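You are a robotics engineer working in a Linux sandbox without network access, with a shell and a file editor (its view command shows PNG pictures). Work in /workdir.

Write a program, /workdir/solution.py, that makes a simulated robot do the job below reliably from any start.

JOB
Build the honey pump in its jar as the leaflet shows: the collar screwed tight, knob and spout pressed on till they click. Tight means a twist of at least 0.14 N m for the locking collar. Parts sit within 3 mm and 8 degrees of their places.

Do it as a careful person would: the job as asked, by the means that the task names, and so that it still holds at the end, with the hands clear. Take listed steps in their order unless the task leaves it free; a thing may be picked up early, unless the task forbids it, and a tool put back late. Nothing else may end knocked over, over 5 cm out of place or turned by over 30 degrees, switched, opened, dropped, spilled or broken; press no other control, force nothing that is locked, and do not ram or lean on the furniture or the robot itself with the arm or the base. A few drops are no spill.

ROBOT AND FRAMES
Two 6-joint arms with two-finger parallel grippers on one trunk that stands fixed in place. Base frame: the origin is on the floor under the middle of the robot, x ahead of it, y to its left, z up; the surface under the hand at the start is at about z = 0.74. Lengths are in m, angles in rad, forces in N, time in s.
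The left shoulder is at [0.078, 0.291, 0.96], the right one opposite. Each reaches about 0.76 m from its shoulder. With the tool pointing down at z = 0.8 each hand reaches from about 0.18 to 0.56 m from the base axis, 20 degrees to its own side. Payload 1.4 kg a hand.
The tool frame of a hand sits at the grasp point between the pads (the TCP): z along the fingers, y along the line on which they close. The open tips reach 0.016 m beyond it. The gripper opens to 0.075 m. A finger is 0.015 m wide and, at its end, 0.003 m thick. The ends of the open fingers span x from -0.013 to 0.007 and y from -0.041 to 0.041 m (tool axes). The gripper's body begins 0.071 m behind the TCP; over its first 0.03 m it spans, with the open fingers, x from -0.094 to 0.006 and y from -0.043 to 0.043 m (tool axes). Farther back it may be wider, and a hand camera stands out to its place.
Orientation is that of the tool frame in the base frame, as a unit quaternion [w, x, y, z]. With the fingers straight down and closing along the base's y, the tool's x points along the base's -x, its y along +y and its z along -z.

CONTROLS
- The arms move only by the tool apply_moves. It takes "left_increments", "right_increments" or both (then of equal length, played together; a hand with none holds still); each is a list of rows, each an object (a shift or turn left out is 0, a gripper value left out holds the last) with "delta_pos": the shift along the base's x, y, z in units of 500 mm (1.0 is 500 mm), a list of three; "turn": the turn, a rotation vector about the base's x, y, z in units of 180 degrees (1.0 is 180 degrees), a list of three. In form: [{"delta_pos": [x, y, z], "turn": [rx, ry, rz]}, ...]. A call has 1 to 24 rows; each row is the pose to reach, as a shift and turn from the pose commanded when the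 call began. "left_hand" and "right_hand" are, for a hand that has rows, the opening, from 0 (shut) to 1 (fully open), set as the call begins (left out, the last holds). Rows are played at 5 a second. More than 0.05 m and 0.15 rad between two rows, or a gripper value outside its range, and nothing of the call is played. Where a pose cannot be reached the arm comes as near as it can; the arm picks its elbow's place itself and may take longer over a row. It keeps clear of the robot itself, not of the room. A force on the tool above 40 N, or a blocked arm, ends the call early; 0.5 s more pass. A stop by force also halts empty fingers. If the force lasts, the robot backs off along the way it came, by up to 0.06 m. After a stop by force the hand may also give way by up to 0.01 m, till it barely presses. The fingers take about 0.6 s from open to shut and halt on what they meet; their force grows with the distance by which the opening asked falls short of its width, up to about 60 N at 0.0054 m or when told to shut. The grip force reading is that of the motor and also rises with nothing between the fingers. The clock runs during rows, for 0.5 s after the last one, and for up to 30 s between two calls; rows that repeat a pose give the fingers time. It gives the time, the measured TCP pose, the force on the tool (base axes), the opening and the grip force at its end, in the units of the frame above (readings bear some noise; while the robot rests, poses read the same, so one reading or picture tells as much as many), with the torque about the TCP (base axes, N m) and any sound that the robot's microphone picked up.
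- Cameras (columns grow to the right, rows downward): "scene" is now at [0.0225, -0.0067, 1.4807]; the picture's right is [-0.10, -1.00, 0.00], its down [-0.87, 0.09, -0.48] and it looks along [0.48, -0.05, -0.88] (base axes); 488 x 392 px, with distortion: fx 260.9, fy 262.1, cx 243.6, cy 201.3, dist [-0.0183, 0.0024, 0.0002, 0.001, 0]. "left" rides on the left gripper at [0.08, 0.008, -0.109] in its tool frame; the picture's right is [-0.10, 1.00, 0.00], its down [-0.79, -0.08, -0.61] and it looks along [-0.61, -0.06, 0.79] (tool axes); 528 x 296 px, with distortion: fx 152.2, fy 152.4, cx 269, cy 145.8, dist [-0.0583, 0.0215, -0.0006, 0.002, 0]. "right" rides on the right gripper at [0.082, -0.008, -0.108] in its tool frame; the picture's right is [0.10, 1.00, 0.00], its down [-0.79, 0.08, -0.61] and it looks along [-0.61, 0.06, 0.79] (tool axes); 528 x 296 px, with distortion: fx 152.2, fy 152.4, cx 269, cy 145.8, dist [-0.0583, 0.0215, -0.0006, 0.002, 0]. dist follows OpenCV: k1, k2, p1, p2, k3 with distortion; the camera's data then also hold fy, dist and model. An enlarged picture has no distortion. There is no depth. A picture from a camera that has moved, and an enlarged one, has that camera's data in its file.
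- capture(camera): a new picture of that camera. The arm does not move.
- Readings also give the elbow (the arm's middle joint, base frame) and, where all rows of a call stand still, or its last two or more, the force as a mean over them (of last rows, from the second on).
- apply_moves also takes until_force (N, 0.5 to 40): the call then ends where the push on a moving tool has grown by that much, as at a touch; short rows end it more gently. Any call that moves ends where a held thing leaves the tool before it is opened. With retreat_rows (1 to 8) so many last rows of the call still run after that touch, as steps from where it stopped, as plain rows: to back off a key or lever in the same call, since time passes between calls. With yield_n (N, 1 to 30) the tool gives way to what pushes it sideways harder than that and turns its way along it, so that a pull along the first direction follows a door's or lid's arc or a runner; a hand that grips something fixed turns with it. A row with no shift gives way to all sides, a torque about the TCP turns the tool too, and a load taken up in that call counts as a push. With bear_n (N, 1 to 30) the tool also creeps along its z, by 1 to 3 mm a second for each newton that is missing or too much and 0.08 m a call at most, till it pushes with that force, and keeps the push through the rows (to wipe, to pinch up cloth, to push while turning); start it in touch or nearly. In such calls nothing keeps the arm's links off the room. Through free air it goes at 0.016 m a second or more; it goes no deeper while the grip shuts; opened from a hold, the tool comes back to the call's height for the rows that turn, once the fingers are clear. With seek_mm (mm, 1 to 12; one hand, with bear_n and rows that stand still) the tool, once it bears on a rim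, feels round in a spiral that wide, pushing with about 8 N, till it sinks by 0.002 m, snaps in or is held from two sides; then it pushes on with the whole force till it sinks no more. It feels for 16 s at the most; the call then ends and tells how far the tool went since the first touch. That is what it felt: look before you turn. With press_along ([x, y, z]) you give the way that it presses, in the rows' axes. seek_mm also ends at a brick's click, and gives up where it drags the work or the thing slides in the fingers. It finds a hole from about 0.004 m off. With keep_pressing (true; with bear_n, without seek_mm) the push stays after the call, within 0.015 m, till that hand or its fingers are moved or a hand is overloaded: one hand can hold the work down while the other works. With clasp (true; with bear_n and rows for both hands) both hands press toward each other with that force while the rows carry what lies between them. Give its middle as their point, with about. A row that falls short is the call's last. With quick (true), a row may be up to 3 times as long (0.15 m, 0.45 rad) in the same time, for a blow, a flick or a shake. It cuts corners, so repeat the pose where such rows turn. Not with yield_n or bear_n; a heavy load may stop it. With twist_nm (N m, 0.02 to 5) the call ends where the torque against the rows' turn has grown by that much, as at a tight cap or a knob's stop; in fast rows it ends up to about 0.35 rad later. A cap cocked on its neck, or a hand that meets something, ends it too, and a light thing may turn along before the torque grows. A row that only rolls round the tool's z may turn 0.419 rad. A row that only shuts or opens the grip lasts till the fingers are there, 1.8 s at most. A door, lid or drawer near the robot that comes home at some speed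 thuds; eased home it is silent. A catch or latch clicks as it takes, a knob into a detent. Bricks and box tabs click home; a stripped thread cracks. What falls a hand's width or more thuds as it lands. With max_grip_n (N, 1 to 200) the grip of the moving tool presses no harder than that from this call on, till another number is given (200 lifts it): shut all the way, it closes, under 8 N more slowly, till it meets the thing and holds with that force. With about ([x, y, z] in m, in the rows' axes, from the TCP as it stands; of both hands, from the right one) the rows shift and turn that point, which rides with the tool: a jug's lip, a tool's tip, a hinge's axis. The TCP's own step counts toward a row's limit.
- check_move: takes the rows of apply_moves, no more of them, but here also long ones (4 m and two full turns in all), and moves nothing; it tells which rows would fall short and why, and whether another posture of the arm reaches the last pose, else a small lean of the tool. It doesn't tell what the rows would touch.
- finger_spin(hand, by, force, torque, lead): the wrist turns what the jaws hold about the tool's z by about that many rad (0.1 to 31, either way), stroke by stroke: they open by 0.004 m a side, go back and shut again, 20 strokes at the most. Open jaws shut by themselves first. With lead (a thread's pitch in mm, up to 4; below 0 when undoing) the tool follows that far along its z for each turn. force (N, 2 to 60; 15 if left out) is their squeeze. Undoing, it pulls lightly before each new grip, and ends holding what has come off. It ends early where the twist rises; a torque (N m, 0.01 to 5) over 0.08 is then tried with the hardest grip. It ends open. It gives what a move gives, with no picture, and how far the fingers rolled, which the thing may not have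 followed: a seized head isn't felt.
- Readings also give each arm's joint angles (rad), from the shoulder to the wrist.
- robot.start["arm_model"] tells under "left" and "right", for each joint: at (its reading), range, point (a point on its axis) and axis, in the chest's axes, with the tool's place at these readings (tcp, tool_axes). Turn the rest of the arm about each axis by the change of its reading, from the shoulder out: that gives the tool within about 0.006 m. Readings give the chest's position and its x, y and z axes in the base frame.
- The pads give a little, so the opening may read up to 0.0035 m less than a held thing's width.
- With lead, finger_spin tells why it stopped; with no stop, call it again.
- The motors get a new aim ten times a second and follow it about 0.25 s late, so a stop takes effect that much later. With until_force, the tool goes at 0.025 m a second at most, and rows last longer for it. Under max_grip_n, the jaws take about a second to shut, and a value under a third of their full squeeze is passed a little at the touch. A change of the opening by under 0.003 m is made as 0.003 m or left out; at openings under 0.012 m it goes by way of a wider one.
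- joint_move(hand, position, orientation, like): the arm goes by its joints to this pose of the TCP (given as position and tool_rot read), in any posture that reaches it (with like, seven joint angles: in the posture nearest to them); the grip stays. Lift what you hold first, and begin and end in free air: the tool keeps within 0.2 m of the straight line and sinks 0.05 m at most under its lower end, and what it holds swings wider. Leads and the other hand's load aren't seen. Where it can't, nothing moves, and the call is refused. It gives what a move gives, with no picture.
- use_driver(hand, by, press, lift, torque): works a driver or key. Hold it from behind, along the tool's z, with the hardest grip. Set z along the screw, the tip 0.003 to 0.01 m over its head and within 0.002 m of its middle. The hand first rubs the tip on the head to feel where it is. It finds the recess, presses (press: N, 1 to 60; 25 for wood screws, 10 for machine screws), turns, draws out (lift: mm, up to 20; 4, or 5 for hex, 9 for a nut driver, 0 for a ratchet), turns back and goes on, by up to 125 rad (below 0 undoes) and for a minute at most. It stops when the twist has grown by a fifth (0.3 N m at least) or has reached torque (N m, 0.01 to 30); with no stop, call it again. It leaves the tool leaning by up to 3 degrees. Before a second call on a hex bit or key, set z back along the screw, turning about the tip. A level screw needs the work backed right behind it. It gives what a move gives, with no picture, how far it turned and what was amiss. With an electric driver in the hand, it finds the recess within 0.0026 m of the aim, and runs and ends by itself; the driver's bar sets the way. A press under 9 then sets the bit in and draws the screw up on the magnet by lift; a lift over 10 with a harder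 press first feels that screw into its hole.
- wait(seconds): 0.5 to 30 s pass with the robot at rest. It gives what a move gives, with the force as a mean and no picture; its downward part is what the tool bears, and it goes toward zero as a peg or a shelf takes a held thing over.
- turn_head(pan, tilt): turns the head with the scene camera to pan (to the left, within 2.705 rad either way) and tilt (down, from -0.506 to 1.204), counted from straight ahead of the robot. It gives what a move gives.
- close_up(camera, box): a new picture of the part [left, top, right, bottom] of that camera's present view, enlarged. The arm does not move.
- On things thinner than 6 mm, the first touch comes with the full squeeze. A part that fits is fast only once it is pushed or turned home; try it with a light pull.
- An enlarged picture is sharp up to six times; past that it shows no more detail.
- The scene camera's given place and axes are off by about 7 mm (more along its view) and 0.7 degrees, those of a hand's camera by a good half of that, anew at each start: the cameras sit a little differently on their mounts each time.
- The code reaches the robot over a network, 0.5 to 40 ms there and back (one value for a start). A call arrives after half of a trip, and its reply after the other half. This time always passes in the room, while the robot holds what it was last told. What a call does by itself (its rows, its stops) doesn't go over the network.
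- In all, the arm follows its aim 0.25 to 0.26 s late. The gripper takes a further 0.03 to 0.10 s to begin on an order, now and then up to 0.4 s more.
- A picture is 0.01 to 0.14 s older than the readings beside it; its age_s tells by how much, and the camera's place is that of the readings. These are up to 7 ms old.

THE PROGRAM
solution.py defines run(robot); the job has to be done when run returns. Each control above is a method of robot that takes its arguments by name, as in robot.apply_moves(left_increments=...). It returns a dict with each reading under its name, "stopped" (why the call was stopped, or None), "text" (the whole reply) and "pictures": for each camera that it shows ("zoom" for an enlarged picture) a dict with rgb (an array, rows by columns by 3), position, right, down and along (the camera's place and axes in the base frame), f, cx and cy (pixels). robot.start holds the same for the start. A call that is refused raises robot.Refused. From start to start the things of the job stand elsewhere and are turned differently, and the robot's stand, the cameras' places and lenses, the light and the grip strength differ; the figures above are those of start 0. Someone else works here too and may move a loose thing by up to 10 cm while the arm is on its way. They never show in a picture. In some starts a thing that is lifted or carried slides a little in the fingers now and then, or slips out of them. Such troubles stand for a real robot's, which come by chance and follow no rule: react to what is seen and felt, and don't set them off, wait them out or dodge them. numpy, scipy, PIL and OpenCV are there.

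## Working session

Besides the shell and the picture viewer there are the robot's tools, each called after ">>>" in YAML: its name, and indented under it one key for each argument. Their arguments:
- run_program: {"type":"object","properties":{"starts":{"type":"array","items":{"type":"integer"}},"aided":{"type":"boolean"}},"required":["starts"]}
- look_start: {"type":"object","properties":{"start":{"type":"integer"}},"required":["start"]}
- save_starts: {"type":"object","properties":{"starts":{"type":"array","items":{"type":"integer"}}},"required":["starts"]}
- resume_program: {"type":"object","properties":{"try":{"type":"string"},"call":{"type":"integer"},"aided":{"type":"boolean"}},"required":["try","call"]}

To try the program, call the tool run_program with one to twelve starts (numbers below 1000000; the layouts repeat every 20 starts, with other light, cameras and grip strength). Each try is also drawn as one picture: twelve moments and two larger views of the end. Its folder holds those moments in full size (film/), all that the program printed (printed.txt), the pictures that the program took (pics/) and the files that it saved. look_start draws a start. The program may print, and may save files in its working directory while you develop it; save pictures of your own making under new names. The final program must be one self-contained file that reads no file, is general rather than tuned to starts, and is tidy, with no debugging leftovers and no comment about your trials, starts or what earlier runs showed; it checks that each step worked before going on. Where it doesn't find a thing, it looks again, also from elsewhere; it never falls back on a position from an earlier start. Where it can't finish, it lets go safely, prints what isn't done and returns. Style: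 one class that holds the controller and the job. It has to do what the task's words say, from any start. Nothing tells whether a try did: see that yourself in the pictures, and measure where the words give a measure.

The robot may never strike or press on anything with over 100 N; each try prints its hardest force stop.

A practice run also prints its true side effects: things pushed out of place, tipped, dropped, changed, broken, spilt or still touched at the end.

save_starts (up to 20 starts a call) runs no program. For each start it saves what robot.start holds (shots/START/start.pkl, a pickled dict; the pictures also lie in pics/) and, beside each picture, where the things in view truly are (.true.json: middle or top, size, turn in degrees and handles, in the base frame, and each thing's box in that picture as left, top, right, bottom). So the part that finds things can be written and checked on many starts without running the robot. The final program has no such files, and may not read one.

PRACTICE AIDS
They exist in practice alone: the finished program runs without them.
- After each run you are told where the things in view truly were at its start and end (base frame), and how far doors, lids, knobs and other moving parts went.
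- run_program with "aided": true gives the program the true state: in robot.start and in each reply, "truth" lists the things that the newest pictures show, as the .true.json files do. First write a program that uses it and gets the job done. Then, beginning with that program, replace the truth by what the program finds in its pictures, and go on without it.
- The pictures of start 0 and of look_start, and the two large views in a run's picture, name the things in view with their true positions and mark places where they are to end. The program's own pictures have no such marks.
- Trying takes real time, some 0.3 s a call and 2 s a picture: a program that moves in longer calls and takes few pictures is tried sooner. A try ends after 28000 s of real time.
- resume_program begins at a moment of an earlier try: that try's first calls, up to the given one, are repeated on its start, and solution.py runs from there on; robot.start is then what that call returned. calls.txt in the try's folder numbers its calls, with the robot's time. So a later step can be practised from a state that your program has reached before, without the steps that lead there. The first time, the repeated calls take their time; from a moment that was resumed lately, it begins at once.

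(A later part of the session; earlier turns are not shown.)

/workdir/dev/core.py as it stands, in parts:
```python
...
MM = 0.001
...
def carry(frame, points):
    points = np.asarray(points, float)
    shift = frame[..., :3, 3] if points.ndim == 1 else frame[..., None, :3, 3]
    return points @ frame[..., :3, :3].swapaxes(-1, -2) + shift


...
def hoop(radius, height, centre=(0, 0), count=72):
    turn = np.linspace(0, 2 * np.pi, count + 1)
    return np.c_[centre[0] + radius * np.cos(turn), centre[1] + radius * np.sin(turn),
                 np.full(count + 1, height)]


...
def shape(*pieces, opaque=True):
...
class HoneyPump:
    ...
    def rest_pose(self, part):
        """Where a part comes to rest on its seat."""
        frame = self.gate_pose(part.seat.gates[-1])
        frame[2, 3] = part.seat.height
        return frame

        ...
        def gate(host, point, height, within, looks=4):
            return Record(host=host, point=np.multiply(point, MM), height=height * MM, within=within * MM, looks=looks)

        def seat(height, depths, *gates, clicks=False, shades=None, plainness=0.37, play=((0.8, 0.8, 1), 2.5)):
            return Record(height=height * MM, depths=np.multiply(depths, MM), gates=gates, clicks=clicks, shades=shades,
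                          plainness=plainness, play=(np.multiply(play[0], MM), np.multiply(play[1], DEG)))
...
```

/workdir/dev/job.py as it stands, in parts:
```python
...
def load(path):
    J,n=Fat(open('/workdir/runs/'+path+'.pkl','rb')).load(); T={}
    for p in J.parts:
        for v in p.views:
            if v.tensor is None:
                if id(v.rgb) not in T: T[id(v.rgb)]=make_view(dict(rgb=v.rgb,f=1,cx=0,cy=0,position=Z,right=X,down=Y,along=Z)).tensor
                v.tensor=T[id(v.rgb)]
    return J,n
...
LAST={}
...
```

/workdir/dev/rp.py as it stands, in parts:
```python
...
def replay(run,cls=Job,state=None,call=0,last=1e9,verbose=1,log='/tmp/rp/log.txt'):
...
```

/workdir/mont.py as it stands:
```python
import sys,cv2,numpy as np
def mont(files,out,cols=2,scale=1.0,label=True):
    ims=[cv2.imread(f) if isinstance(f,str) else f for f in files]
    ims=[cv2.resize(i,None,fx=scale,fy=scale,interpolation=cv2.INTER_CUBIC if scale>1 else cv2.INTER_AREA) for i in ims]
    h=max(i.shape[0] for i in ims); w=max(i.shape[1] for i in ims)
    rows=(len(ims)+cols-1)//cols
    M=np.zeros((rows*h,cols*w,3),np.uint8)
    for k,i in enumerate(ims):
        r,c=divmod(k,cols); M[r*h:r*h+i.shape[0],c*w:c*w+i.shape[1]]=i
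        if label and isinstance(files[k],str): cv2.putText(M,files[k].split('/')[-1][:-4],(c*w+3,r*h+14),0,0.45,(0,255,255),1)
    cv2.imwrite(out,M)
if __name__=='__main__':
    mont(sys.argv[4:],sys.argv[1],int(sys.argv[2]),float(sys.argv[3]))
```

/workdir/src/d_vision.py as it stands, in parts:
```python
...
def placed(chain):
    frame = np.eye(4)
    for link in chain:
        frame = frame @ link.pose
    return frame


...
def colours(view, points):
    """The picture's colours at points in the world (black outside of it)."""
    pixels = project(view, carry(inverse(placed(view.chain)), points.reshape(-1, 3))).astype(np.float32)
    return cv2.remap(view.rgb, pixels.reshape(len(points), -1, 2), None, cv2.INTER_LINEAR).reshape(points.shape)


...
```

```bash
cd /workdir && ls runs | tail -30 && cat dev/job.py && cat dev/wrapper.py && cat dev/ed.py && cat lg
```

```text
061_start137
062_start137
063_start1000
063_start1001
063_start1002
063_start1003
063_start1004
063_start1005
063_start1006
063_start1007
063_start1008
063_start1009
063_start1010
063_start1011
066_start1000
066_start3001
066_start3004
066_start3005
066_start3006
066_start3034
066_start43
066_start46
067_start1000
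067_start1002
067_start1003
067_start3005
067_start3006
067_start3034
067_start43
067_start46
"""dev harness: logs the methods, saves overlays and states"""
import sys; sys.path.insert(0,'/workdir/dev')
from kit import *
import kit
SHOTS=[]; LOG=[None]
def truth_err(J,part):
    T=truth_of(J.layout); n=part.name.split()[-1]
    if n not in T or n=='ball' or 'jar' not in T or not part.chain: return ''
    o=np.array(T['jar']['centre'])*(1,1,0)+(0,0,.754); F=placed(part.chain)
    tilt=angle_between(F[:3,2],Z)/DEG; tt=T[n].get('tilt',0)
    if n in('ring','spring'): tilt=min(tilt,180-tilt); tt=min(tt,180-tt)
    return '%.1f/%.0f'%(length(carry(F,part.shape.middle)+o-T[n]['centre'])/MM,tilt-tt)
def layout_of(): return int(os.getcwd().split('start')[-1].split('_')[0])%20
class Slim(pickle.Pickler):
    def persistent_id(s,o): return 'T' if isinstance(o,np.ndarray) and o.dtype==np.float32 and o.ndim==3 and o.shape[2]==3 and o.shape[0]>200 else None
class Fat(pickle.Unpickler):
    def persistent_load(s,pid): return None
def load(path):
    J,n=Fat(open('/workdir/runs/'+path+'.pkl','rb')).load(); T={}
    for p in J.parts:
        for v in p.views:
            if v.tensor is None:
                if id(v.rgb) not in T: T[id(v.rgb)]=make_view(dict(rgb=v.rgb,f=1,cx=0,cy=0,position=Z,right=X,down=Y,along=Z)).tensor
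                v.tensor=T[id(v.rgb)]
    return J,n
def save_state(J,name):
    r,t=J.robot,J.troubles; J.robot=J.troubles=None
    with open(name+'.pkl','wb') as f: Slim(f).dump((J,r.n))
    J.robot,J.troubles=r,t; P(f'== state {name} at call {r.n}')
def desc(t): return 'tilt %.0f head %.0f'%(angle_between(t[:3,2],-Z)/DEG,np.arctan2(t[1,2],t[0,2])/DEG)
def P(*a): print(*a,flush=True,file=LOG[0] or sys.stdout)
def where(part):
    if not part.chain: return 'nowhere'
    F=placed(part.chain); return f"{(F[:3,3]/MM).round(1)} {(rotvec(F[:3,:3])/DEG).round(1) if not part.round else (F[:3,2]).round(2)}"
LAST={}
def recorded(name):
    f=getattr(core,name)
    def g(*a,**k):
        r=f(*a,**k); LAST[name]=a,r
        if name=='best_fit': a[0].score=r[0]
        if name=='colours': LAST['cols']=LAST.get('cols',[])[-1:]+[(a,r)]
        if name=='lock_on': LAST['locked']=r
        if name=='kit_agreement' and len(a[0])==4: P('   scene agreement %.2f'%r)
        return r
    setattr(core,name,g)
for n in 'agreement best_fit colours fit lock_on kit_agreement'.split(): recorded(n)
class Job(HoneyPump):
    verbose=1
    def tag(s): return f'[{s.robot.n}]'
    def shot(s,views,text,names=None):
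        for k,v in enumerate(views):
            im=draw(v,1,rad=.55,text=f'{s.robot.n} {text}' if not k else '',names=names)
            views[k]=v; SHOTS.append(cv2.resize(im,(round(im.shape[1]*296/im.shape[0]),296)))
        os.makedirs('s',exist_ok=True); cv2.imwrite(f's/{s.robot.n:04d}.jpg',np.hstack(SHOTS),[1,90]); SHOTS.clear()
    def take(s,reply):
        super().take(reply)
        extra=[l[:170] for l in reply['text'].split('\n') if not l.startswith(('time_s','left_','right_','chest','head pan','left joints','right joints','stops so far'))]
        if extra: P(s.tag(),'!!',extra,[a.angles.round(2) for a in s.arms] if 'reach' in reply['text'] else '')
    def persist(s,step,*a):
        name=step.__name__+('_'+a[0].name.replace(' ','_') if a else ''); s.finished=getattr(s,'finished',[])
        if name in s.finished: return True
        def logged(*a):
            try: step(*a)
            except Exception as e:
                tb=traceback.extract_tb(e.__traceback__)
                P(s.tag(),'TROUBLE',name,repr(e)[:200],' < '.join(f.name for f in tb[::-1] if f.filename.endswith('core.py')))
                if not isinstance(e,RuntimeError): P(traceback.format_exc())
                s.trouble_count=getattr(s,'trouble_count',0)+1
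                if s.trouble_count>s.most_troubles: raise KeyError('too many troubles')
                raise
        ok=super().persist(logged,*a)
        P(s.tag(),'DONE' if ok else 'FAILED',name,'t=%.0f'%s.reply['time_s'])
        if ok:
            s.finished.append(name)
            if name!='find_kit': save_state(s,name.replace('install_',''))
        return ok
    def survey(s,views):
        V=super().survey(views)
        P(s.tag(),'survey',len(V),' | '.join(f'{p.name[:4]} {p.score:.2f} {truth_err(s,p) or bool(p.chain)}' for p in s.parts if not p.done and len(p.chain)<2))
        mont([draw(v,1,rad=.6) for v in V[-8:]],f'survey{s.robot.n}.png',4,1); return V
    def confirm(s,arm,part,afresh=False):
        was=placed(part.chain); r=super().confirm(arm,part,afresh)
        if on_pump(was): return r
        (V,_),(ag,_)=LAST['agreement']; sc=support(part,placed(V[0].things[-1].chain),clues(showing(V,part)[0]))
        P(s.tag(),'confirm',part.name,arm.name,'%.2f'%sc,'agree %.2f'%ag,truth_err(s,part),mm(twist(was,placed(part.chain))) if r else 'GONE')
        s.shot(V,f'{part.name} {sc:.2f}'); return r
    def plan_pick(s,part):
        t=time.process_time(); r=super().plan_pick(part); P(s.tag(),'plan',part.name,r.arm.name,np.round([r.cost,r.risk],2),'w %.1f'%(r.width/MM),desc(placed(part.chain)@r.grip@r.skew),'SKEW%.0f'%(length(rotvec(r.skew[:3,:3]))/DEG)*bool(not r.along),'at',where(part),'%.0fs'%(time.process_time()-t)); return r
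    def plan_drag(s,part,limit):
        t=time.process_time(); r=super().plan_drag(part,limit); P(s.tag(),'plan_drag',r and (r[0].name,desc(r[1]),(r[2]/MM).round()),'%.0fs'%(time.process_time()-t)); return r
    def set_down(s,arm,*a):
        part=arm.part; r=super().set_down(arm,*a); P(s.tag(),'set_down',r,where(part),a[2:]); return r
    def put(s,arm,turn,depth):
        P(s.tag(),'put',arm.part.name,arm.name,desc(s.tool_over(arm,arm.part.seat.gates[0],turn,0)),depth/MM,'cost %.1f'%s.seat_costs(arm,arm.part,s.holding(arm)).min())
        h=super().put(arm,turn,depth); P(s.tag(),'  in, offset',(s.offset(arm,arm.part.seat.gates[-1],turn)/MM).round(1),'helpers',len(h)); return h
    def line_up(s,arm,tool,direction,within,point=(0,0,0)):
        e=lambda: ((carry(arm.tool.pose,point)-carry(tool,point))/MM).round(1)
        n=s.robot.n; m0=e()
        try: super().line_up(arm,tool,direction,within,point)
        finally:
            if s.verbose and s.robot.n>n: P(s.tag(),'  line_up',s.robot.n-n,m0,'->',e())
    def watch(s,part,frame,hands):
        r=super().watch(part,frame,hands); (V,_),(ag,_)=LAST['agreement']
        P(s.tag(),'watch',part.name,'%.2f'%ag,where(part),np.round([agreement([v],part.name)[0] for v in V],2)); s.shot(V,'watch '+part.name); return r
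    def peer(s,part):
        LAST['cols']=[]; r=super().peer(part)
        if len(LAST['cols'])==2:
            ((v,a),A),(_,B)=LAST['cols']
            P(s.tag(),'peer',part.name,r,'n',len(a),'spot %.0f rim %.0f ratio %.2f'%(A.mean(),B.mean(),A.mean()/B.mean()))
            s.shot([v],'peer '+part.name,names=['x'])
        else: P(s.tag(),'peer',part.name,'NO POSTURE')
        return r
    def look(s,arm,around,radius):
        LAST['locked']=None; was=arm.tool.pose; sd=np.sqrt(np.diag(np.linalg.inv(arm.tool.weight))); V=super().look(arm,around,radius)
        d=twist(was,arm.tool.pose); a=[kit_agreement([v]) for v in V]; n=sum(agreement(V[:1],k)[1] for k in LANDMARKS)
        if s.verbose>1 or a[0]<.45 or length(d[:3])>5*MM or LAST['locked']: P(s.tag(),'  look',arm.name,'LOCK %.2f'%LAST['locked'] if LAST['locked'] is not None else '',desc(was),'moved',mm(d),'sd %.1f %.2f'%(length(sd[:3])/MM,length(sd[3:])/DEG),'kit %.2f %.2f n %d'%(*a,n),arm.angles.round(2))
        return V
    def follow_kit(s):
        was=s.scene.chain[0]; super().follow_kit()
        if s.scene.chain[0] is not was: P(s.tag(),'KIT MOVED',mm(twist(np.eye(4),s.scene.chain[0].prior@inverse(was.prior))))
    def find_route(s,arm,goal,strays,margin):
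        t=time.process_time(); r=super().find_route(arm,goal,strays,margin); t=time.process_time()-t
        if strays: P(s.tag(),'   route',arm.name,margin,r is not None,'%.1fs'%t,arm.angles.round(2),goal.round(2),(s.gaps(arm,np.array([arm.angles,goal]),s.standing())/MM).round())
        return r
    def turn_collar(s,arm,stroke,*a,**k):
        v,s.verbose=s.verbose,0
        try: r=super().turn_collar(arm,stroke,*a,**k)
        finally: s.verbose=v
        P(s.tag(),"  stroke",arm.name,len(stroke) if len(a[1])==1 else 9,r); return r
    def glide(s,arm,tool,*a,**k):
        r=super().glide(arm,tool,*a,**k)
        if s.verbose>1 or not r or arm.push: P(s.tag(),'  glide',arm.push,((arm.tool.pose-tool)[:3,3]/MM).round(1),'F',s.reply[arm.name+'_wrist_force'],s.reply[arm.name+'_ft_torque'])
        return r
    def shove(s,arm,tool,force):
        r=super().shove(arm,tool,force); P(s.tag(),'  shove',force,r,((arm.tool.pose-tool)[:3,3]/MM).round(1),(rotvec(arm.tool.pose[:3,:3]@tool[:3,:3].T)/DEG).round(1),'F',s.reply[arm.name+'_wrist_force']); return r
    def grasp(s,arm,width,*a):
        s.widths=[]
        try: super().grasp(arm,width,*a)
        finally:
            if s.verbose: P(s.tag(),'  grasp %.1f ->'%(width/MM),np.round(s.widths,1),'%.0fN'%s.reply[arm.name+'_grasp_force'])
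    def set_fingers(s,arm,*a):
        super().set_fingers(arm,*a); s.widths=getattr(s,'widths',[])[-4:]+[arm.width/MM]
    def measure(s,arm,around,radius,helpers=(),hosts=()):
        held=arm.part.chain[1]; was=held.pose; F0=s.held_pose(arm); H=[placed(h.chain) for h in hosts]; super().measure(arm,around,radius,helpers,hosts); V=LAST['fit'][0][0]; V=V[1::2]+V[-1:]
        d=held.pose@inverse(was); F=s.held_pose(arm)
        P(s.tag(),'measure',arm.part.name,'slip',mm(twist(np.eye(4),d)),'at',(F[:3,3]/MM).round(1),(F[:2,2]/DEG).round(1),'agree',np.round([agreement([v],arm.part.name)[0] for v in V],2),*[f'host {where(h)}' for h in hosts if h.chain])
        s.shot(V,'measure '+arm.part.name)
def resume(robot,path):
    spy=Spy(robot); J,spy.n=load(path); J.robot=spy; J.troubles=RuntimeError,ValueError,robot.Refused
    refresh(J); J.reply=robot.start; return spy,J
def refresh(J):
    for p,q in zip(J.parts,kit_parts()):
        for k,v in vars(q).items():
            if k not in('chain','views','done','guesses','over_pump','tried') or not hasattr(p,k): setattr(p,k,v)
    J.set_seats(); J.trouble_count=0; J.swaying=False
def offline(path):
    J,n=load(path); J.robot=Record(n=n); refresh(J); return J
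def near(J,arm,q,w=None,within=.06):
    f=true_links(arm,q); w=arm.width if w is None else w
    for it in J.standing():
        it=Record(**{**vars(it),'margin':0})
        r=[min(clearance(f[6]@pose(s*w/2*Y),FINGER_BEADS[s],[it],.1) for s in(-1,1)),clearance(f[6],PALM_BEADS,[it],.1)]+[clearance(f[k],b,[it],.1) for k,b in LIMB_BEADS.items()]
        if min(r)<within: print('   ',it.name,(np.array(r)/MM).round())
def play(robot,state=None,references=False,most=6,verbose=1,last=1e9,cls=None):
    t0=time.time(); LOG[0]=open('log.txt','w')
    if state: spy,J=resume(robot,state)
    else: spy=Spy(robot); J=(cls or Job)(spy); J.layout=layout_of()
    spy.last=last
    if not isinstance(robot,Replay): spy.record()
    J.references,J.most_troubles,J.verbose=references,most,verbose
    try: J.build()
    except Exception as e: P(traceback.format_exc()); print('CRASH',repr(e))
    import resource; print('real %.0f cpu %.0f mem %.0f'%(time.time()-t0,time.process_time(),resource.getrusage(0).ru_maxrss/1e3))
class Only(Job):
    """builds only the named parts, fakes the others, and fetches the last one"""
    names=('body','lid','collar')
    def build(s):
        s.persist(s.find_kit); s.persist(s.find_parts)
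        for p in s.parts:
            if p.name==s.names[-1]: s.persist(s.bring,p); P('FETCHED',bool(s.holder(p))); return
            if p.name in s.names:
                if not s.persist(s.install,p): return
            elif not p.done:
                if p.chain: s.fixtures.append(thing('left over',p.shape,*p.chain))
                p.chain=() if p.seat.shades else (node(s.rest_pose(p)),); p.done=True
class Short(Job):
    """only finds the kit and the parts"""
    def build(s):
        if s.persist(s.find_kit):
            P('rests',[a.rests[0].round(1) for a in s.arms],'kit at',(s.arms[0].shoulder@inverse(s.arms[0].foot))[:3,3]-truth_of(s.layout)['jar']['centre'])
            s.persist(s.find_parts); s.follow_kit()
            for a in s.arms: P(a.name,'foot flaw',mm(a.flaws[:6]))
import sys; sys.path.insert(0,'/workdir/dev')
from job import *
def run(robot): play(robot,most=9)
def sub(f,a,b,n=1):
    p='/workdir/src/'+f+'.py'; s=open(p).read(); assert s.count(a)>=1,(f,a); assert n==0 or s.count(a)==1,('many',f,a); open(p,'w').write(s.replace(a,b))
def cut(f,a,b,new):
    p='/workdir/src/'+f+'.py'; s=open(p).read(); i=s.index(a); j=s.index(b,i) if b else len(s); open(p,'w').write(s[:i]+new+s[j:])
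#!/bin/bash
# lg RUN from to : log lines between two calls
awk -v a=$2 -v b=$3 '/^\[[0-9]+\]/{n=substr($1,2,length($1)-2)+0} n>=a&&n<=b' runs/$1/log.txt | grep -v "stops so far: [0-9]*'\] $\|== state\|^  \|^$" | sed 's/  */ /g; s/\[ /[/g; s/ \]/]/g' | cut -c1-${4:-190}
```

```bash
cd /workdir && cat > /tmp/inoff.py <<'E'
import re,glob,numpy as np,collections
D=collections.defaultdict(list)
for f in sorted(glob.glob('/workdir/runs/0[56]*/log.txt')):
    part=None; seek=0
    for l in open(f):
        m=re.search(r'\] put (.*?) (left|right) .* ([-\d.]+) cost',l)
        if m: part=m.group(1); depth=float(m.group(3)); seek=0
        if 'first touch' in l: seek+=1
        m=re.search(r'in, offset \[(.*?)\]',l)
        if m and part: D[part].append((*map(float,m.group(1).split()),depth,seek,f.split('/')[3]))
for p,v in D.items():
    a=np.array([x[:5] for x in v]); lat=np.hypot(a[:,0],a[:,1]); dz=a[:,2]+a[:,3]
    print(p,len(v),'lat',np.percentile(lat,[50,90,100]).round(1),'dz',np.percentile(dz,[0,10,50,90,100]).round(1),'seeks',int((a[:,4]>0).sum()))
    for x,l,d in zip(v,lat,dz):
        if l>3 or x[4] or d>4: print('     ',x,round(l,1),round(d,1))
E
python3 /tmp/inoff.py; cat dev/kit.py | head -80
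```

```text
body 52 lat [1.  2.9 7.4] dz [ 0.4  2.   2.6  4.3 12.1] seeks 6
      (1.1, -0.9, -9.6, 16.0, 0, '054_start62') 1.4 6.4
      (1.8, -1.3, -11.6, 16.0, 1, '054_start65') 2.2 4.4
      (4.9, -2.4, -3.9, 16.0, 1, '055_start65') 5.5 12.1
      (7.0, -2.5, -7.3, 13.0, 1, '058_start42') 7.4 5.7
      (5.3, -1.8, -7.8, 13.0, 1, '058_start57') 5.6 5.2
      (1.1, -0.8, -6.8, 13.0, 0, '059_start105') 1.4 6.2
      (2.8, -1.0, -10.6, 13.0, 1, '059_start115') 3.0 2.4
      (2.0, -5.1, -10.5, 13.0, 1, '067_start1003') 5.5 2.5
first ball 44 lat [1.2 2.1 7.3] dz [-2.6 -1.6 -0.9  0.9  4.1] seeks 0
      (0.2, -7.3, 8.1, -4.0, 0, '055_start65') 7.3 4.1
second ball 42 lat [1.2 1.9 3. ] dz [-2.8 -1.7 -0.5  0.8  1.5] seeks 0
      (-1.5, 2.6, 1.2, -4.0, 0, '060_start126') 3.0 -2.8
spring 40 lat [0.8 1.5 2.5] dz [-0.6 -0.1  0.6  1.8  2.9] seeks 3
      (1.1, -1.3, -29.6, 30.0, 2, '051_start9') 1.7 0.4
      (1.4, 1.1, -29.7, 30.0, 1, '060_start126') 1.8 0.3
      (0.8, 1.0, -30.0, 30.0, 1, '067_start46') 1.3 0.0
plunger 38 lat [1.1 1.9 4.7] dz [2.3 2.7 3.  3.6 4.9] seeks 6
      (0.0, 0.2, -31.9, 35.0, 2, '051_start1') 0.2 3.1
      (3.9, 2.7, -30.8, 35.0, 1, '051_start17') 4.7 4.2
      (0.2, -0.2, -20.1, 25.0, 1, '054_start62') 0.3 4.9
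      (0.3, 1.6, -32.0, 35.0, 1, '060_start122') 1.6 3.0
      (1.0, -1.4, -32.2, 35.0, 1, '060_start126') 1.7 2.8
      (1.2, -1.2, -32.3, 35.0, 1, '067_start3006') 1.7 2.7
lid 44 lat [0.9 1.5 6.4] dz [-2.2  0.   1.3  3.2 17.6] seeks 9
      (0.9, 0.9, -17.7, 20.0, 1, '054_start68') 1.3 2.3
      (0.5, 2.3, -8.4, 26.0, 0, '058_start26') 2.4 17.6
      (0.4, 0.2, -21.1, 26.0, 0, '058_start46') 0.4 4.9
      (-0.2, -0.7, -15.5, 20.0, 0, '058_start97') 0.7 4.5
      (-0.2, 1.3, -24.7, 26.0, 1, '059_start103') 1.3 1.3
      (0.8, 0.5, -20.2, 20.0, 1, '059_start111') 0.9 -0.2
      (2.0, 1.3, -12.6, 14.0, 1, '059_start113') 2.4 1.4
      (-0.3, 1.0, -18.7, 20.0, 1, '060_start101') 1.0 1.3
      (1.1, 1.0, -22.2, 20.0, 1, '060_start133') 1.5 -2.2
      (0.7, -1.0, -20.0, 20.0, 1, '060_start137') 1.2 0.0
      (6.2, -1.7, -9.1, 20.0, 1, '067_start3005') 6.4 10.9
      (-0.7, 0.5, -17.9, 20.0, 1, '067_start46') 0.9 2.1
collar 33 lat [0.6 1.5 1.8] dz [-2.2 -1.   0.6  3.6  8.5] seeks 4
      (0.1, 1.6, -8.5, 14.0, 1, '054_start68') 1.6 5.5
      (1.4, 0.9, -15.7, 14.0, 1, '059_start104') 1.7 -1.7
      (0.4, -0.1, -16.2, 14.0, 1, '060_start137') 0.4 -2.2
      (-0.2, 0.2, -9.8, 14.0, 0, '067_start1002') 0.3 4.2
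      (0.8, 0.6, -5.5, 14.0, 0, '067_start1003') 1.0 8.5
      (0.7, -0.4, -15.6, 14.0, 1, '067_start46') 0.8 -1.6
ring 33 lat [0.8 1.8 5.7] dz [-7.1 -1.9  0.2  2.  20.1] seeks 1
      (5.2, 2.3, -4.9, 25.0, 0, '051_start1') 5.7 20.1
      (3.1, 1.5, -24.6, 25.0, 1, '060_start133') 3.4 0.4
knob 33 lat [1.1 2.  2.4] dz [-2.8  1.6  2.5  3.2  3.9] seeks 0
spout 29 lat [1.2 2.2 4. ] dz [ 2.3  2.5  3.2  4.5 13.3] seeks 16
      (2.2, 0.7, -12.6, 17.0, 1, '051_start14') 2.3 4.4
      (1.0, -0.6, -12.3, 17.0, 1, '051_start9') 1.2 4.7
      (1.0, 0.0, -13.1, 17.0, 1, '054_start68') 1.0 3.9
      (0.3, 1.0, -13.4, 17.0, 1, '054_start70') 1.0 3.6
      (1.0, 0.5, -14.5, 17.0, 1, '054_start76') 1.1 2.5
      (2.0, -0.6, -12.8, 17.0, 1, '059_start103') 2.1 4.2
      (0.8, -0.4, -13.4, 17.0, 1, '059_start111') 0.9 3.6
      (-0.7, 0.9, -13.5, 17.0, 1, '059_start113') 1.1 3.5
      (1.7, 0.2, -13.7, 17.0, 1, '059_start115') 1.7 3.3
      (0.2, 0.3, -13.4, 17.0, 1, '059_start119') 0.4 3.6
      (1.4, 0.4, -13.2, 17.0, 1, '060_start100') 1.5 3.8
      (2.1, -0.5, -14.2, 17.0, 1, '060_start122') 2.2 2.8
      (2.5, -0.8, -14.1, 17.0, 1, '062_start137') 2.6 2.9
      (3.7, 1.6, -3.7, 17.0, 0, '067_start1002') 4.0 13.3
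      (0.3, -0.1, -12.1, 17.0, 1, '067_start1003') 0.3 4.9
      (1.0, -0.3, -12.8, 17.0, 0, '067_start3034') 1.0 4.2
      (1.3, -0.8, -14.6, 17.0, 1, '067_start43') 1.5 2.4
      (0.1, -1.0, -14.3, 17.0, 1, '067_start46') 1.0 2.7
"""dev helpers: drawing, logging, truth"""
import sys,time,pickle,os,json,glob,traceback
sys.path.insert(0,'/workdir'); sys.path.insert(0,'/workdir/dev')
import core
from core import *
from mont import mont
np.set_printoptions(precision=4,suppress=True,linewidth=170)
def draw(view,scale=2,names=None,rad=0.7,text=''):
    im=cv2.resize(view.rgb[:,:,::-1],None,fx=scale,fy=scale,interpolation=cv2.INTER_CUBIC)
    for it in view.things:
        if not len(it.shape.edges) or (names and it.name not in names): continue
        _,px,n=outline(view,it,view.things)
        for p in (px+0.5)*scale-0.5: cv2.circle(im,(int(p[0]*16),int(p[1]*16)),int(16*rad),(255,0,255) if it.name in LANDMARKS else (0,255,255) if 'finger' in it.name else (0,255,0),-1,cv2.LINE_AA,4)
    if text: cv2.putText(im,text,(3,16),0,.55,(0,0,0),3); cv2.putText(im,text,(3,16),0,.55,(0,255,255),1)
    return im
def mm(t): return np.r_[t[...,:3]*1000,t[...,3:]/DEG].round(1)
def packed(r): return {**r,'pictures':{k:{**p,'rgb':cv2.imencode('.png',np.ascontiguousarray(p['rgb']))[1]} for k,p in r.get('pictures',{}).items()}}
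def unpacked(r): return {**r,'pictures':{k:{**p,'rgb':cv2.imdecode(p['rgb'],1)} for k,p in r['pictures'].items()}}
def tape_of(run):
    with open(f'/workdir/runs/{run}/tape.pkl','rb') as f:
        while True:
            try: yield pickle.load(f)
            except EOFError: return
class Spy:
    """counts and times the robot's calls"""
    file=None; last=1e9
    def record(s): s.file=open('tape.pkl','wb'); pickle.dump(('start',{},packed(s.start)),s.file)
    def __init__(s,robot): s.r=robot; s.start=robot.start; s.Refused=robot.Refused; s.n=0; s.t={}; s.truth={}; s.tape=[robot.start]
    def __getattr__(s,name):
        f=getattr(s.r,name)
        def call(**kw):
            t=time.time(); r=f(**kw); s.n+=1; e=s.t.setdefault(name,[0,0]); e[0]+=1; e[1]=round(e[1]+time.time()-t,1)
            for k in r.get('truth') or []: s.truth[k['name'].split()[-1]]=k
            if s.file: pickle.dump((name,kw,packed(r)),s.file); s.file.flush()
            if s.n>=s.last: raise KeyError('last call')
            s.now=r.get('time_s',0)
            return r
        return call
def truth_of(layout):
    f=f'/tmp/truth{layout}.pkl'
    if not os.path.exists(f):
        T={}
        for g in glob.glob('/workdir/shots/*/pics/*.true.json'):
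            if int(g.split('/')[3])%20==layout:
                for t in json.load(open(g))['things']: T.setdefault(t['name'].split()[-1],t)
        pickle.dump(T,open(f,'wb'))
    return pickle.load(open(f,'rb'))
def slim(v): return Record(**{k:x for k,x in v.__dict__.items() if k not in('tensor','distances','camera')},cam=v.camera.name)

class Replay:
    """plays a run's tape back, from a call on"""
    Refused=OSError
    def __init__(s,run,call=0):
        s.tape=tape_of(run)
        for k in range(call+1): r=next(s.tape)[2]
        s.start=unpacked(r)
    def __getattr__(s,name):
        def call(**kw):
            n,_,r=next(s.tape)
            if n!=name: raise KeyError(f'tape has {n}, not {name}')
            return unpacked(r)
        return call
def revive(v):
    """recompute the tensor of a slimmed view"""
    w=make_view(dict(rgb=v.rgb,f=v.focal[0],fy=v.focal[1],cx=v.centre[0]+.5,cy=v.centre[1]+.5,position=v.told[:3,3],right=v.told[:3,0],down=v.told[:3,1],along=v.told[:3,2]))
    v.tensor=w.tensor; v.camera=Record(name=v.cam); return v
def crops(V,point,radius=.06,size=230,names=None,most=6):
    """enlarged crops around a world point from the views that show it"""
    out=[]
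    for v in V:
        p=carry(inverse(placed(v.chain)),point); c=project(v,p); r=v.focal[0]*radius/max(p[2],.01)
        if p[2]<=0 or (c<0).any() or (c>v.size).any(): continue
        s=size/2/r; im=cv2.warpAffine(v.rgb[:,:,::-1],np.array([[s,0,size/2-s*c[0]],[0,s,size/2-s*c[1]]]),(size,size),flags=cv2.INTER_CUBIC)
        for it in v.things:
            if len(it.shape.edges) and (it.name in names if names else True):
                for q in (outline(v,it,v.things)[1]-c)*s+size/2:
                    if (abs(q)<2000).all(): cv2.circle(im,(int(q[0]*16),int(q[1]*16)),9,(255,0,255) if it.name in LANDMARKS else (0,255,255) if 'finger' in it.name else (0,255,0),-1,cv2.LINE_AA,4)
        out.append((-r,im))
    out=[im for _,im in sorted(out,key=lambda t:t[0])][:most]
    return out+[np.zeros((size,size,3),np.uint8)]*(most-len(out))
```

```bash
cd /workdir && grep -n "lid" runs/067_start3005/log.txt | head -5; ./lg 067_start3005 330 470 230 | head -90
```

```text
7:[35] survey 8 body 0.67 0.8/0 | firs 0.49 True | seco 0.38 True | spri 0.27 1.0/0 | plun 0.60 1.0/0 | lid 0.82 0.5/0 | coll 0.56 1.8/-1 | ring 0.56 2.1/0 | knob 1.52 1.0/0 | spou 0.48 3.3/0
100:[346] confirm lid right 0.31 agree 0.71 0.6/0 [ 0.2 -0.1  0.  -0.  -0.  -0.1]
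101:[346] plan lid right [11.38  0.8 ] w 48.8 tilt 38 head -0  at [  35.2 -175.6    0. ] [ 0.  -0.  -0.2] 1s
102:[351] confirm lid right 0.22 agree 0.69 0.6/0 [ 0.1  0.  -0.  -0.  -0.   0. ]
105:[364] measure lid slip [-0.3  0.3 -1.2 -0.3 -0.7 -0.7] at [  33.2 -174.6   39.9] [-0.3  0.5] agree [0.66 0.8 ]
[335] watch plunger 0.62 [-0.7 21.2 84.1] [-0. -0. 1.] [0.66 0.5 0.74]
[335] DONE install_plunger t=406
[339] route left 0.022 False 1.3s [-0.36 0.5 1.51 0.41 -0.06 -0.03] [0.8 -0.5 1.2 1.3 0. 0.] [23. 30.]
[339] route left 0.008 True 0.0s [-0.36 0.5 1.51 0.41 -0.06 -0.03] [0.8 -0.5 1.2 1.3 0. 0.] [23. 30.]
[346] confirm lid right 0.31 agree 0.71 0.6/0 [0.2 -0.1 0. -0. -0. -0.1]
[346] plan lid right [11.38 0.8] w 48.8 tilt 38 head -0 at [35.2 -175.6 0.] [0. -0. -0.2] 1s
[351] confirm lid right 0.22 agree 0.69 0.6/0 [0.1 0. -0. -0. -0. 0.]
[357] line_up 4 [1.1 -2.3 1.4] -> [1.1 0.6 -0.5]
[359] grasp 48.8 -> [50. 49.3] 54N
[364] measure lid slip [-0.3 0.3 -1.2 -0.3 -0.7 -0.7] at [33.2 -174.6 39.9] [-0.3 0.5] agree [0.66 0.8]
[369] set_down True [-135.3 -52.2 4.3] [0.2 0.1 0.3] (np.float64(inf),)
[375] confirm lid left 0.35 agree 0.78 210.3/0 [-1.4 -1.6 -4.3 -0.2 -0.1 -0.7]
[375] plan lid left [5.44 0.78] w 48.8 tilt 53 head -0 at [-136.8 -53.7 0.] [0. -0. -0.4] 0s
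[380] confirm lid left 0.35 agree 0.73 210.2/0 [0. -0.1 0. 0. 0. -0.]
[385] line_up 3 [0.7 0.8 1.1] -> [-0. -0.3 -0.6]
[387] grasp 48.8 -> [49.8 49.1] 54N
[392] measure lid slip [-0.3 0.2 0.9 0.1 -0.2 0.3] at [-137.4 -54.2 42.9] [0. -0.2] agree [0.8 0.89]
[396] put lid left tilt 52 head -0 20.0 cost 3.7
[404] measure lid slip [0.1 -0. 0.5 0.5 0.3 0.] at [-0.8 8.6 195.2] [-0.1 0.6] agree [0.76 0.63 0.83] host [0. -0.3 4.3] [-0.1 -0. -0.3]
[412] measure lid slip [-0.3 -0.4 0.9 -0.9 -0.2 -0.1] at [2.5 7.5 160.9] [-0.5 -0.2] agree [0.71 0.75 0.79] host [-0.3 -0.1 4.4] [-0.1 -0. -0.7]
[415] line_up 2 [2.1 1.6 1.8] -> [-0.3 0.4 0.1]
[421] measure lid slip [0.9 0. -0.6 0.2 -3. -0.1] at [0.2 0.3 119.4] [-3. 0.2] agree [0.71 0.66 0.75] host [-0.5 0.5 4.3] [-0.1 -0. -0.3]
[427] line_up 6 [0.8 -0.4 -1.9] -> [0. -0.2 1.6]
[433] measure lid slip [-0.1 0.2 0. -0.3 -0.1 -0.1] at [0.3 1.4 123.2] [-0.3 0.] agree [0.72 0.72 0.76] host [-0. 0.1 4.3] [-0.1 -0. -0.2]
[441] line_up 8 [0.4 1. 1.9] -> [1.2 -0.8 3.5]
[446] measure lid slip [0.4 -0.1 0.6 0.1 0.5 0.] at [1.2 -1.3 124.9] [0.3 0.2] agree [0.68 0.69 0.77] host [-0.2 0.4 4.3] [-0.1 -0. -1.7]
[454] line_up 8 [1.5 -1.9 3.6] -> [1.2 -0.2 3.5]
[456] !! ['the left tool went since the first touch: [0.006, -0.0002, -0.0064]'] 
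[458] in, offset [6.2 -1.7 -9.1] helpers 1
[466] watch lid 0.38 nowhere [0.33 0.41 0.4]
[466] TROUBLE install_lid RuntimeError('the lid is not home') leave < install
```

```bash
cd /workdir && cat dev/rp.py; grep -h "peer" runs/0[56]*/log.txt | awk '{ if ($3=="spring") s=s" "$NF; else b=b" "$NF } END {print "spring",s; print "balls",b}'; ls runs/067_start1002/*.pkl; grep -n "peer\|== state" runs/067_start1002/log.txt | head -20
```

```text
"""replays a run's tape offline"""
import sys; sys.path.insert(0,'/workdir/dev')
from job import *
import job
def replay(run,cls=Job,state=None,call=0,last=1e9,verbose=1,log='/tmp/rp/log.txt'):
    os.makedirs('/tmp/rp',exist_ok=True); os.chdir('/tmp/rp'); LOG[0]=open(log,'w') if log else None
    if state:
        J,n=load(f'{run}/{state}'); spy=Spy(Replay(run,n)); spy.n=n; J.robot=spy; J.troubles=RuntimeError,ValueError; refresh(J); J.__class__=cls
    else: spy=Spy(Replay(run)); J=cls(spy); J.layout=int(run.split('start')[1].split('_')[0])%20
    spy.last=last; J.references,J.most_troubles,J.verbose=False,99,verbose
    try: J.build()
    except (KeyError,StopIteration) as e: print('end',spy.n,repr(e))
    return J
spring  287.] 318.] 289.] 288.] 317.] 288.] 288.] 286.] 284.] 320.] 289.] 287.] 287.] 289.] 287.] 289.] 288.] 0.09 0.06 0.10 0.08 0.12 0.10 0.13 0.14 0.05 0.13 0.10 0.11 0.07 0.12 0.06 0.11 0.37 0.39 0.11 0.08 0.07 0.08 0.12 0.09 0.09
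balls  286.] 280.] 287.] 279.] 286.] 277.] 287.] 277.] 286.] 280.] 285.] 280.] 288.] 281.] 288.] 277.] 287.] 278.] 286.] 277.] 286.] 278.] 284.] 308.] 285.] 287.] 278.] 286.] 277.] 288.] 279.] 288.] 278.] 286.] 277.] 284.] 281.] install self.peer(part) peer r=super().peer(part) peer self.peer(part) peer r=super().peer(part) peer 0.19 0.12 0.11 0.09 0.12 0.09 0.11 0.10 0.13 0.11 0.11 0.07 0.12 0.12 0.14 0.13 0.14 0.14 0.13 0.12 0.12 0.12 0.15 0.11 0.14 0.12 0.12 0.08 0.18 0.11 0.15 0.11 0.13 0.09 0.18 0.14 0.17 0.08 0.18 0.11 0.15 0.12 0.12 0.09 0.12 0.11 0.16 0.14
runs/067_start1002/body.pkl
runs/067_start1002/collar.pkl
runs/067_start1002/find_parts.pkl
runs/067_start1002/first_ball.pkl
runs/067_start1002/knob.pkl
runs/067_start1002/lid.pkl
runs/067_start1002/plunger.pkl
runs/067_start1002/ring.pkl
runs/067_start1002/second_ball.pkl
runs/067_start1002/spout.pkl
runs/067_start1002/spring.pkl
runs/067_start1002/tape.pkl
runs/067_start1002/tighten_collar.pkl
8:== state find_parts at call 35
23:== state body at call 90
35:[134] peer first ball True n 73 spot 29 rim 168 ratio 0.18
37:== state first_ball at call 134
48:[178] peer second ball True n 73 spot 26 rim 187 ratio 0.14
50:== state second_ball at call 178
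64:[235] peer spring False n 73 spot 55 rim 149 ratio 0.37
67:[245] peer spring False n 73 spot 62 rim 158 ratio 0.39
75:[370] peer spring True n 73 spot 16 rim 148 ratio 0.11
77:== state spring at call 370
98:== state plunger at call 461
125:== state lid at call 563
157:== state collar at call 711
174:== state tighten_collar at call 803
193:== state ring at call 867
219:== state knob at call 937
254:== state spout at call 1032
```

```bash
cd /workdir && export OMP_NUM_THREADS=1 OPENBLAS_NUM_THREADS=1 && cat > /tmp/peers.py <<'E'
import sys; sys.path.insert(0,'/workdir/dev')
from rp import *
import re
OUT=[]
class K(Job):
    def peer(s,part):
        r=super().peer(part)
        if len(LAST['cols'])==2:
            v=LAST['cols'][0][0][0]; gate=part.seat.gates[0]; mouth=carry(placed(gate.host.chain),gate.point); rest=s.rest_pose(part); rest[2,3]=.028
            rim=colours(v,mouth+hoop(part.seat.shades[1],0)*MM).mean()
            prof=np.array([colours(v,carry(rest,hoop(q,0)*MM)).mean(1)/rim for q in np.arange(6,15.1,.5)])
            OUT.append((RUN,part.name,prof,v.rgb))
        return r
    def shot(s,*a,**k): pass
for RUN in sys.argv[2:]:
    L=open(f'/workdir/runs/{RUN}/log.txt').read()
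    last=[int(x) for x in re.findall(r'\[(\d+)\] peer spring',L)][:2][-1]
    replay(RUN,K,'body',last=last+1,log='/tmp/rp/p'+sys.argv[1])
pickle.dump(OUT,open('/tmp/peers%s.pkl'%sys.argv[1],'wb'))
E
mkdir -p /tmp/rp; sed -i 's/^def save_state(J,name):/def save_state(J,name):\n    if isinstance(J.robot.r,Replay): return/' dev/job.py
(timeout 550 python3 /tmp/peers.py a 067_start1002 067_start1003 067_start46 > /tmp/pa.txt 2>&1 &) ; timeout 550 python3 /tmp/peers.py b 067_start3005 067_start43 067_start3034 > /tmp/pb.txt 2>&1; sleep 20; cat /tmp/pa.txt /tmp/pb.txt
```

```text
end 249 KeyError('last call')
end 276 KeyError('last call')
Trouble: the spring slipped out of the fingers.
end 309 KeyError('last call')
```

```bash
cd /workdir && sleep 45; cat /tmp/pa.txt /tmp/pb.txt; ls -la /tmp/peers?.pkl; pgrep -af peers.py
```

```text
Trouble: the spring is not home.
end 246 KeyError('last call')
end 268 KeyError('last call')
Trouble: the spring was not where it had been.
Trouble: the spring was not where it had been.
end 386 KeyError('last call')
end 249 KeyError('last call')
end 276 KeyError('last call')
Trouble: the spring slipped out of the fingers.
end 309 KeyError('last call')
-rw-r--r-- 1 agent agent 4800728 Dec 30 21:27 /tmp/peersa.pkl
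-rw-r--r-- 1 agent agent 4320678 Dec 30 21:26 /tmp/peersb.pkl
```

```bash
cd /workdir && python3 - <<'E'
import pickle,numpy as np,cv2
np.set_printoptions(precision=2,suppress=True,linewidth=200)
O=pickle.load(open('/tmp/peersa.pkl','rb'))+pickle.load(open('/tmp/peersb.pkl','rb'))
print(np.arange(6,15.1,.5))
ims=[]
for run,name,prof,rgb in O:
    if name=='second ball': continue
    print(run[9:].ljust(5),name[:5],prof.mean(1)[4:], 'min over band %.2f'%prof[5:15].min(0).mean())
    h,w=rgb.shape[:2]; ims.append(cv2.resize(rgb[:,w//2-h//2:w//2+h//2,::-1],(260,260)))
print(rgb.shape)
ims+= [ims[0]*0]*(-len(ims)%5)
cv2.imwrite('/tmp/a.png',np.vstack([np.hstack(ims[i:i+5]) for i in range(0,len(ims),5)]))
E
```

```text
[ 6.   6.5  7.   7.5  8.   8.5  9.   9.5 10.  10.5 11.  11.5 12.  12.5 13.  13.5 14.  14.5 15. ]
1002  first [0.28 0.25 0.23 0.51 0.67 0.76 0.78 0.49 0.34 0.24 0.24 0.24 0.24 0.25 0.25] min over band 0.10
1002  sprin [0.16 0.12 0.11 0.11 0.11 0.29 0.53 0.66 0.62 0.46 0.39 0.35 0.44 0.41 0.35] min over band 0.04
1002  sprin [0.18 0.25 0.13 0.14 0.11 0.34 0.54 0.68 0.56 0.52 0.51 0.49 0.47 0.4  0.34] min over band 0.04
1003  first [0.52 0.39 0.15 0.18 0.58 0.76 0.75 0.76 0.56 0.27 0.25 0.25 0.25 0.25 0.25] min over band 0.13
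1003  sprin [0.25 0.13 0.1  0.09 0.08 0.08 0.08 0.09 0.09 0.08 0.08 0.09 0.1  0.11 0.11] min over band 0.04
46    first [0.26 0.22 0.42 0.58 0.69 0.78 0.71 0.52 0.41 0.33 0.26 0.24 0.24 0.25 0.25] min over band 0.10
46    sprin [0.26 0.19 0.17 0.15 0.11 0.09 0.09 0.07 0.1  0.13 0.13 0.17 0.21 0.2  0.2 ] min over band 0.03
3005  first [0.3  0.27 0.4  0.62 0.75 0.83 0.82 0.61 0.44 0.35 0.33 0.33 0.33 0.33 0.34] min over band 0.17
3005  sprin [0.28 0.21 0.15 0.12 0.1  0.07 0.08 0.08 0.11 0.11 0.1  0.11 0.12 0.12 0.12] min over band 0.03
43    first [0.24 0.17 0.12 0.32 0.51 0.57 0.58 0.48 0.29 0.21 0.2  0.2  0.2  0.2  0.2 ] min over band 0.08
43    sprin [0.31 0.27 0.17 0.11 0.07 0.08 0.1  0.09 0.1  0.09 0.08 0.1  0.1  0.1  0.12] min over band 0.04
3034  first [0.3  0.23 0.11 0.12 0.45 0.6  0.58 0.6  0.43 0.21 0.21 0.21 0.21 0.21 0.21] min over band 0.09
3034  sprin [0.17 0.09 0.12 0.14 0.15 0.12 0.11 0.11 0.13 0.1  0.11 0.13 0.15 0.16 0.15] min over band 0.04
(296, 528, 3)
```

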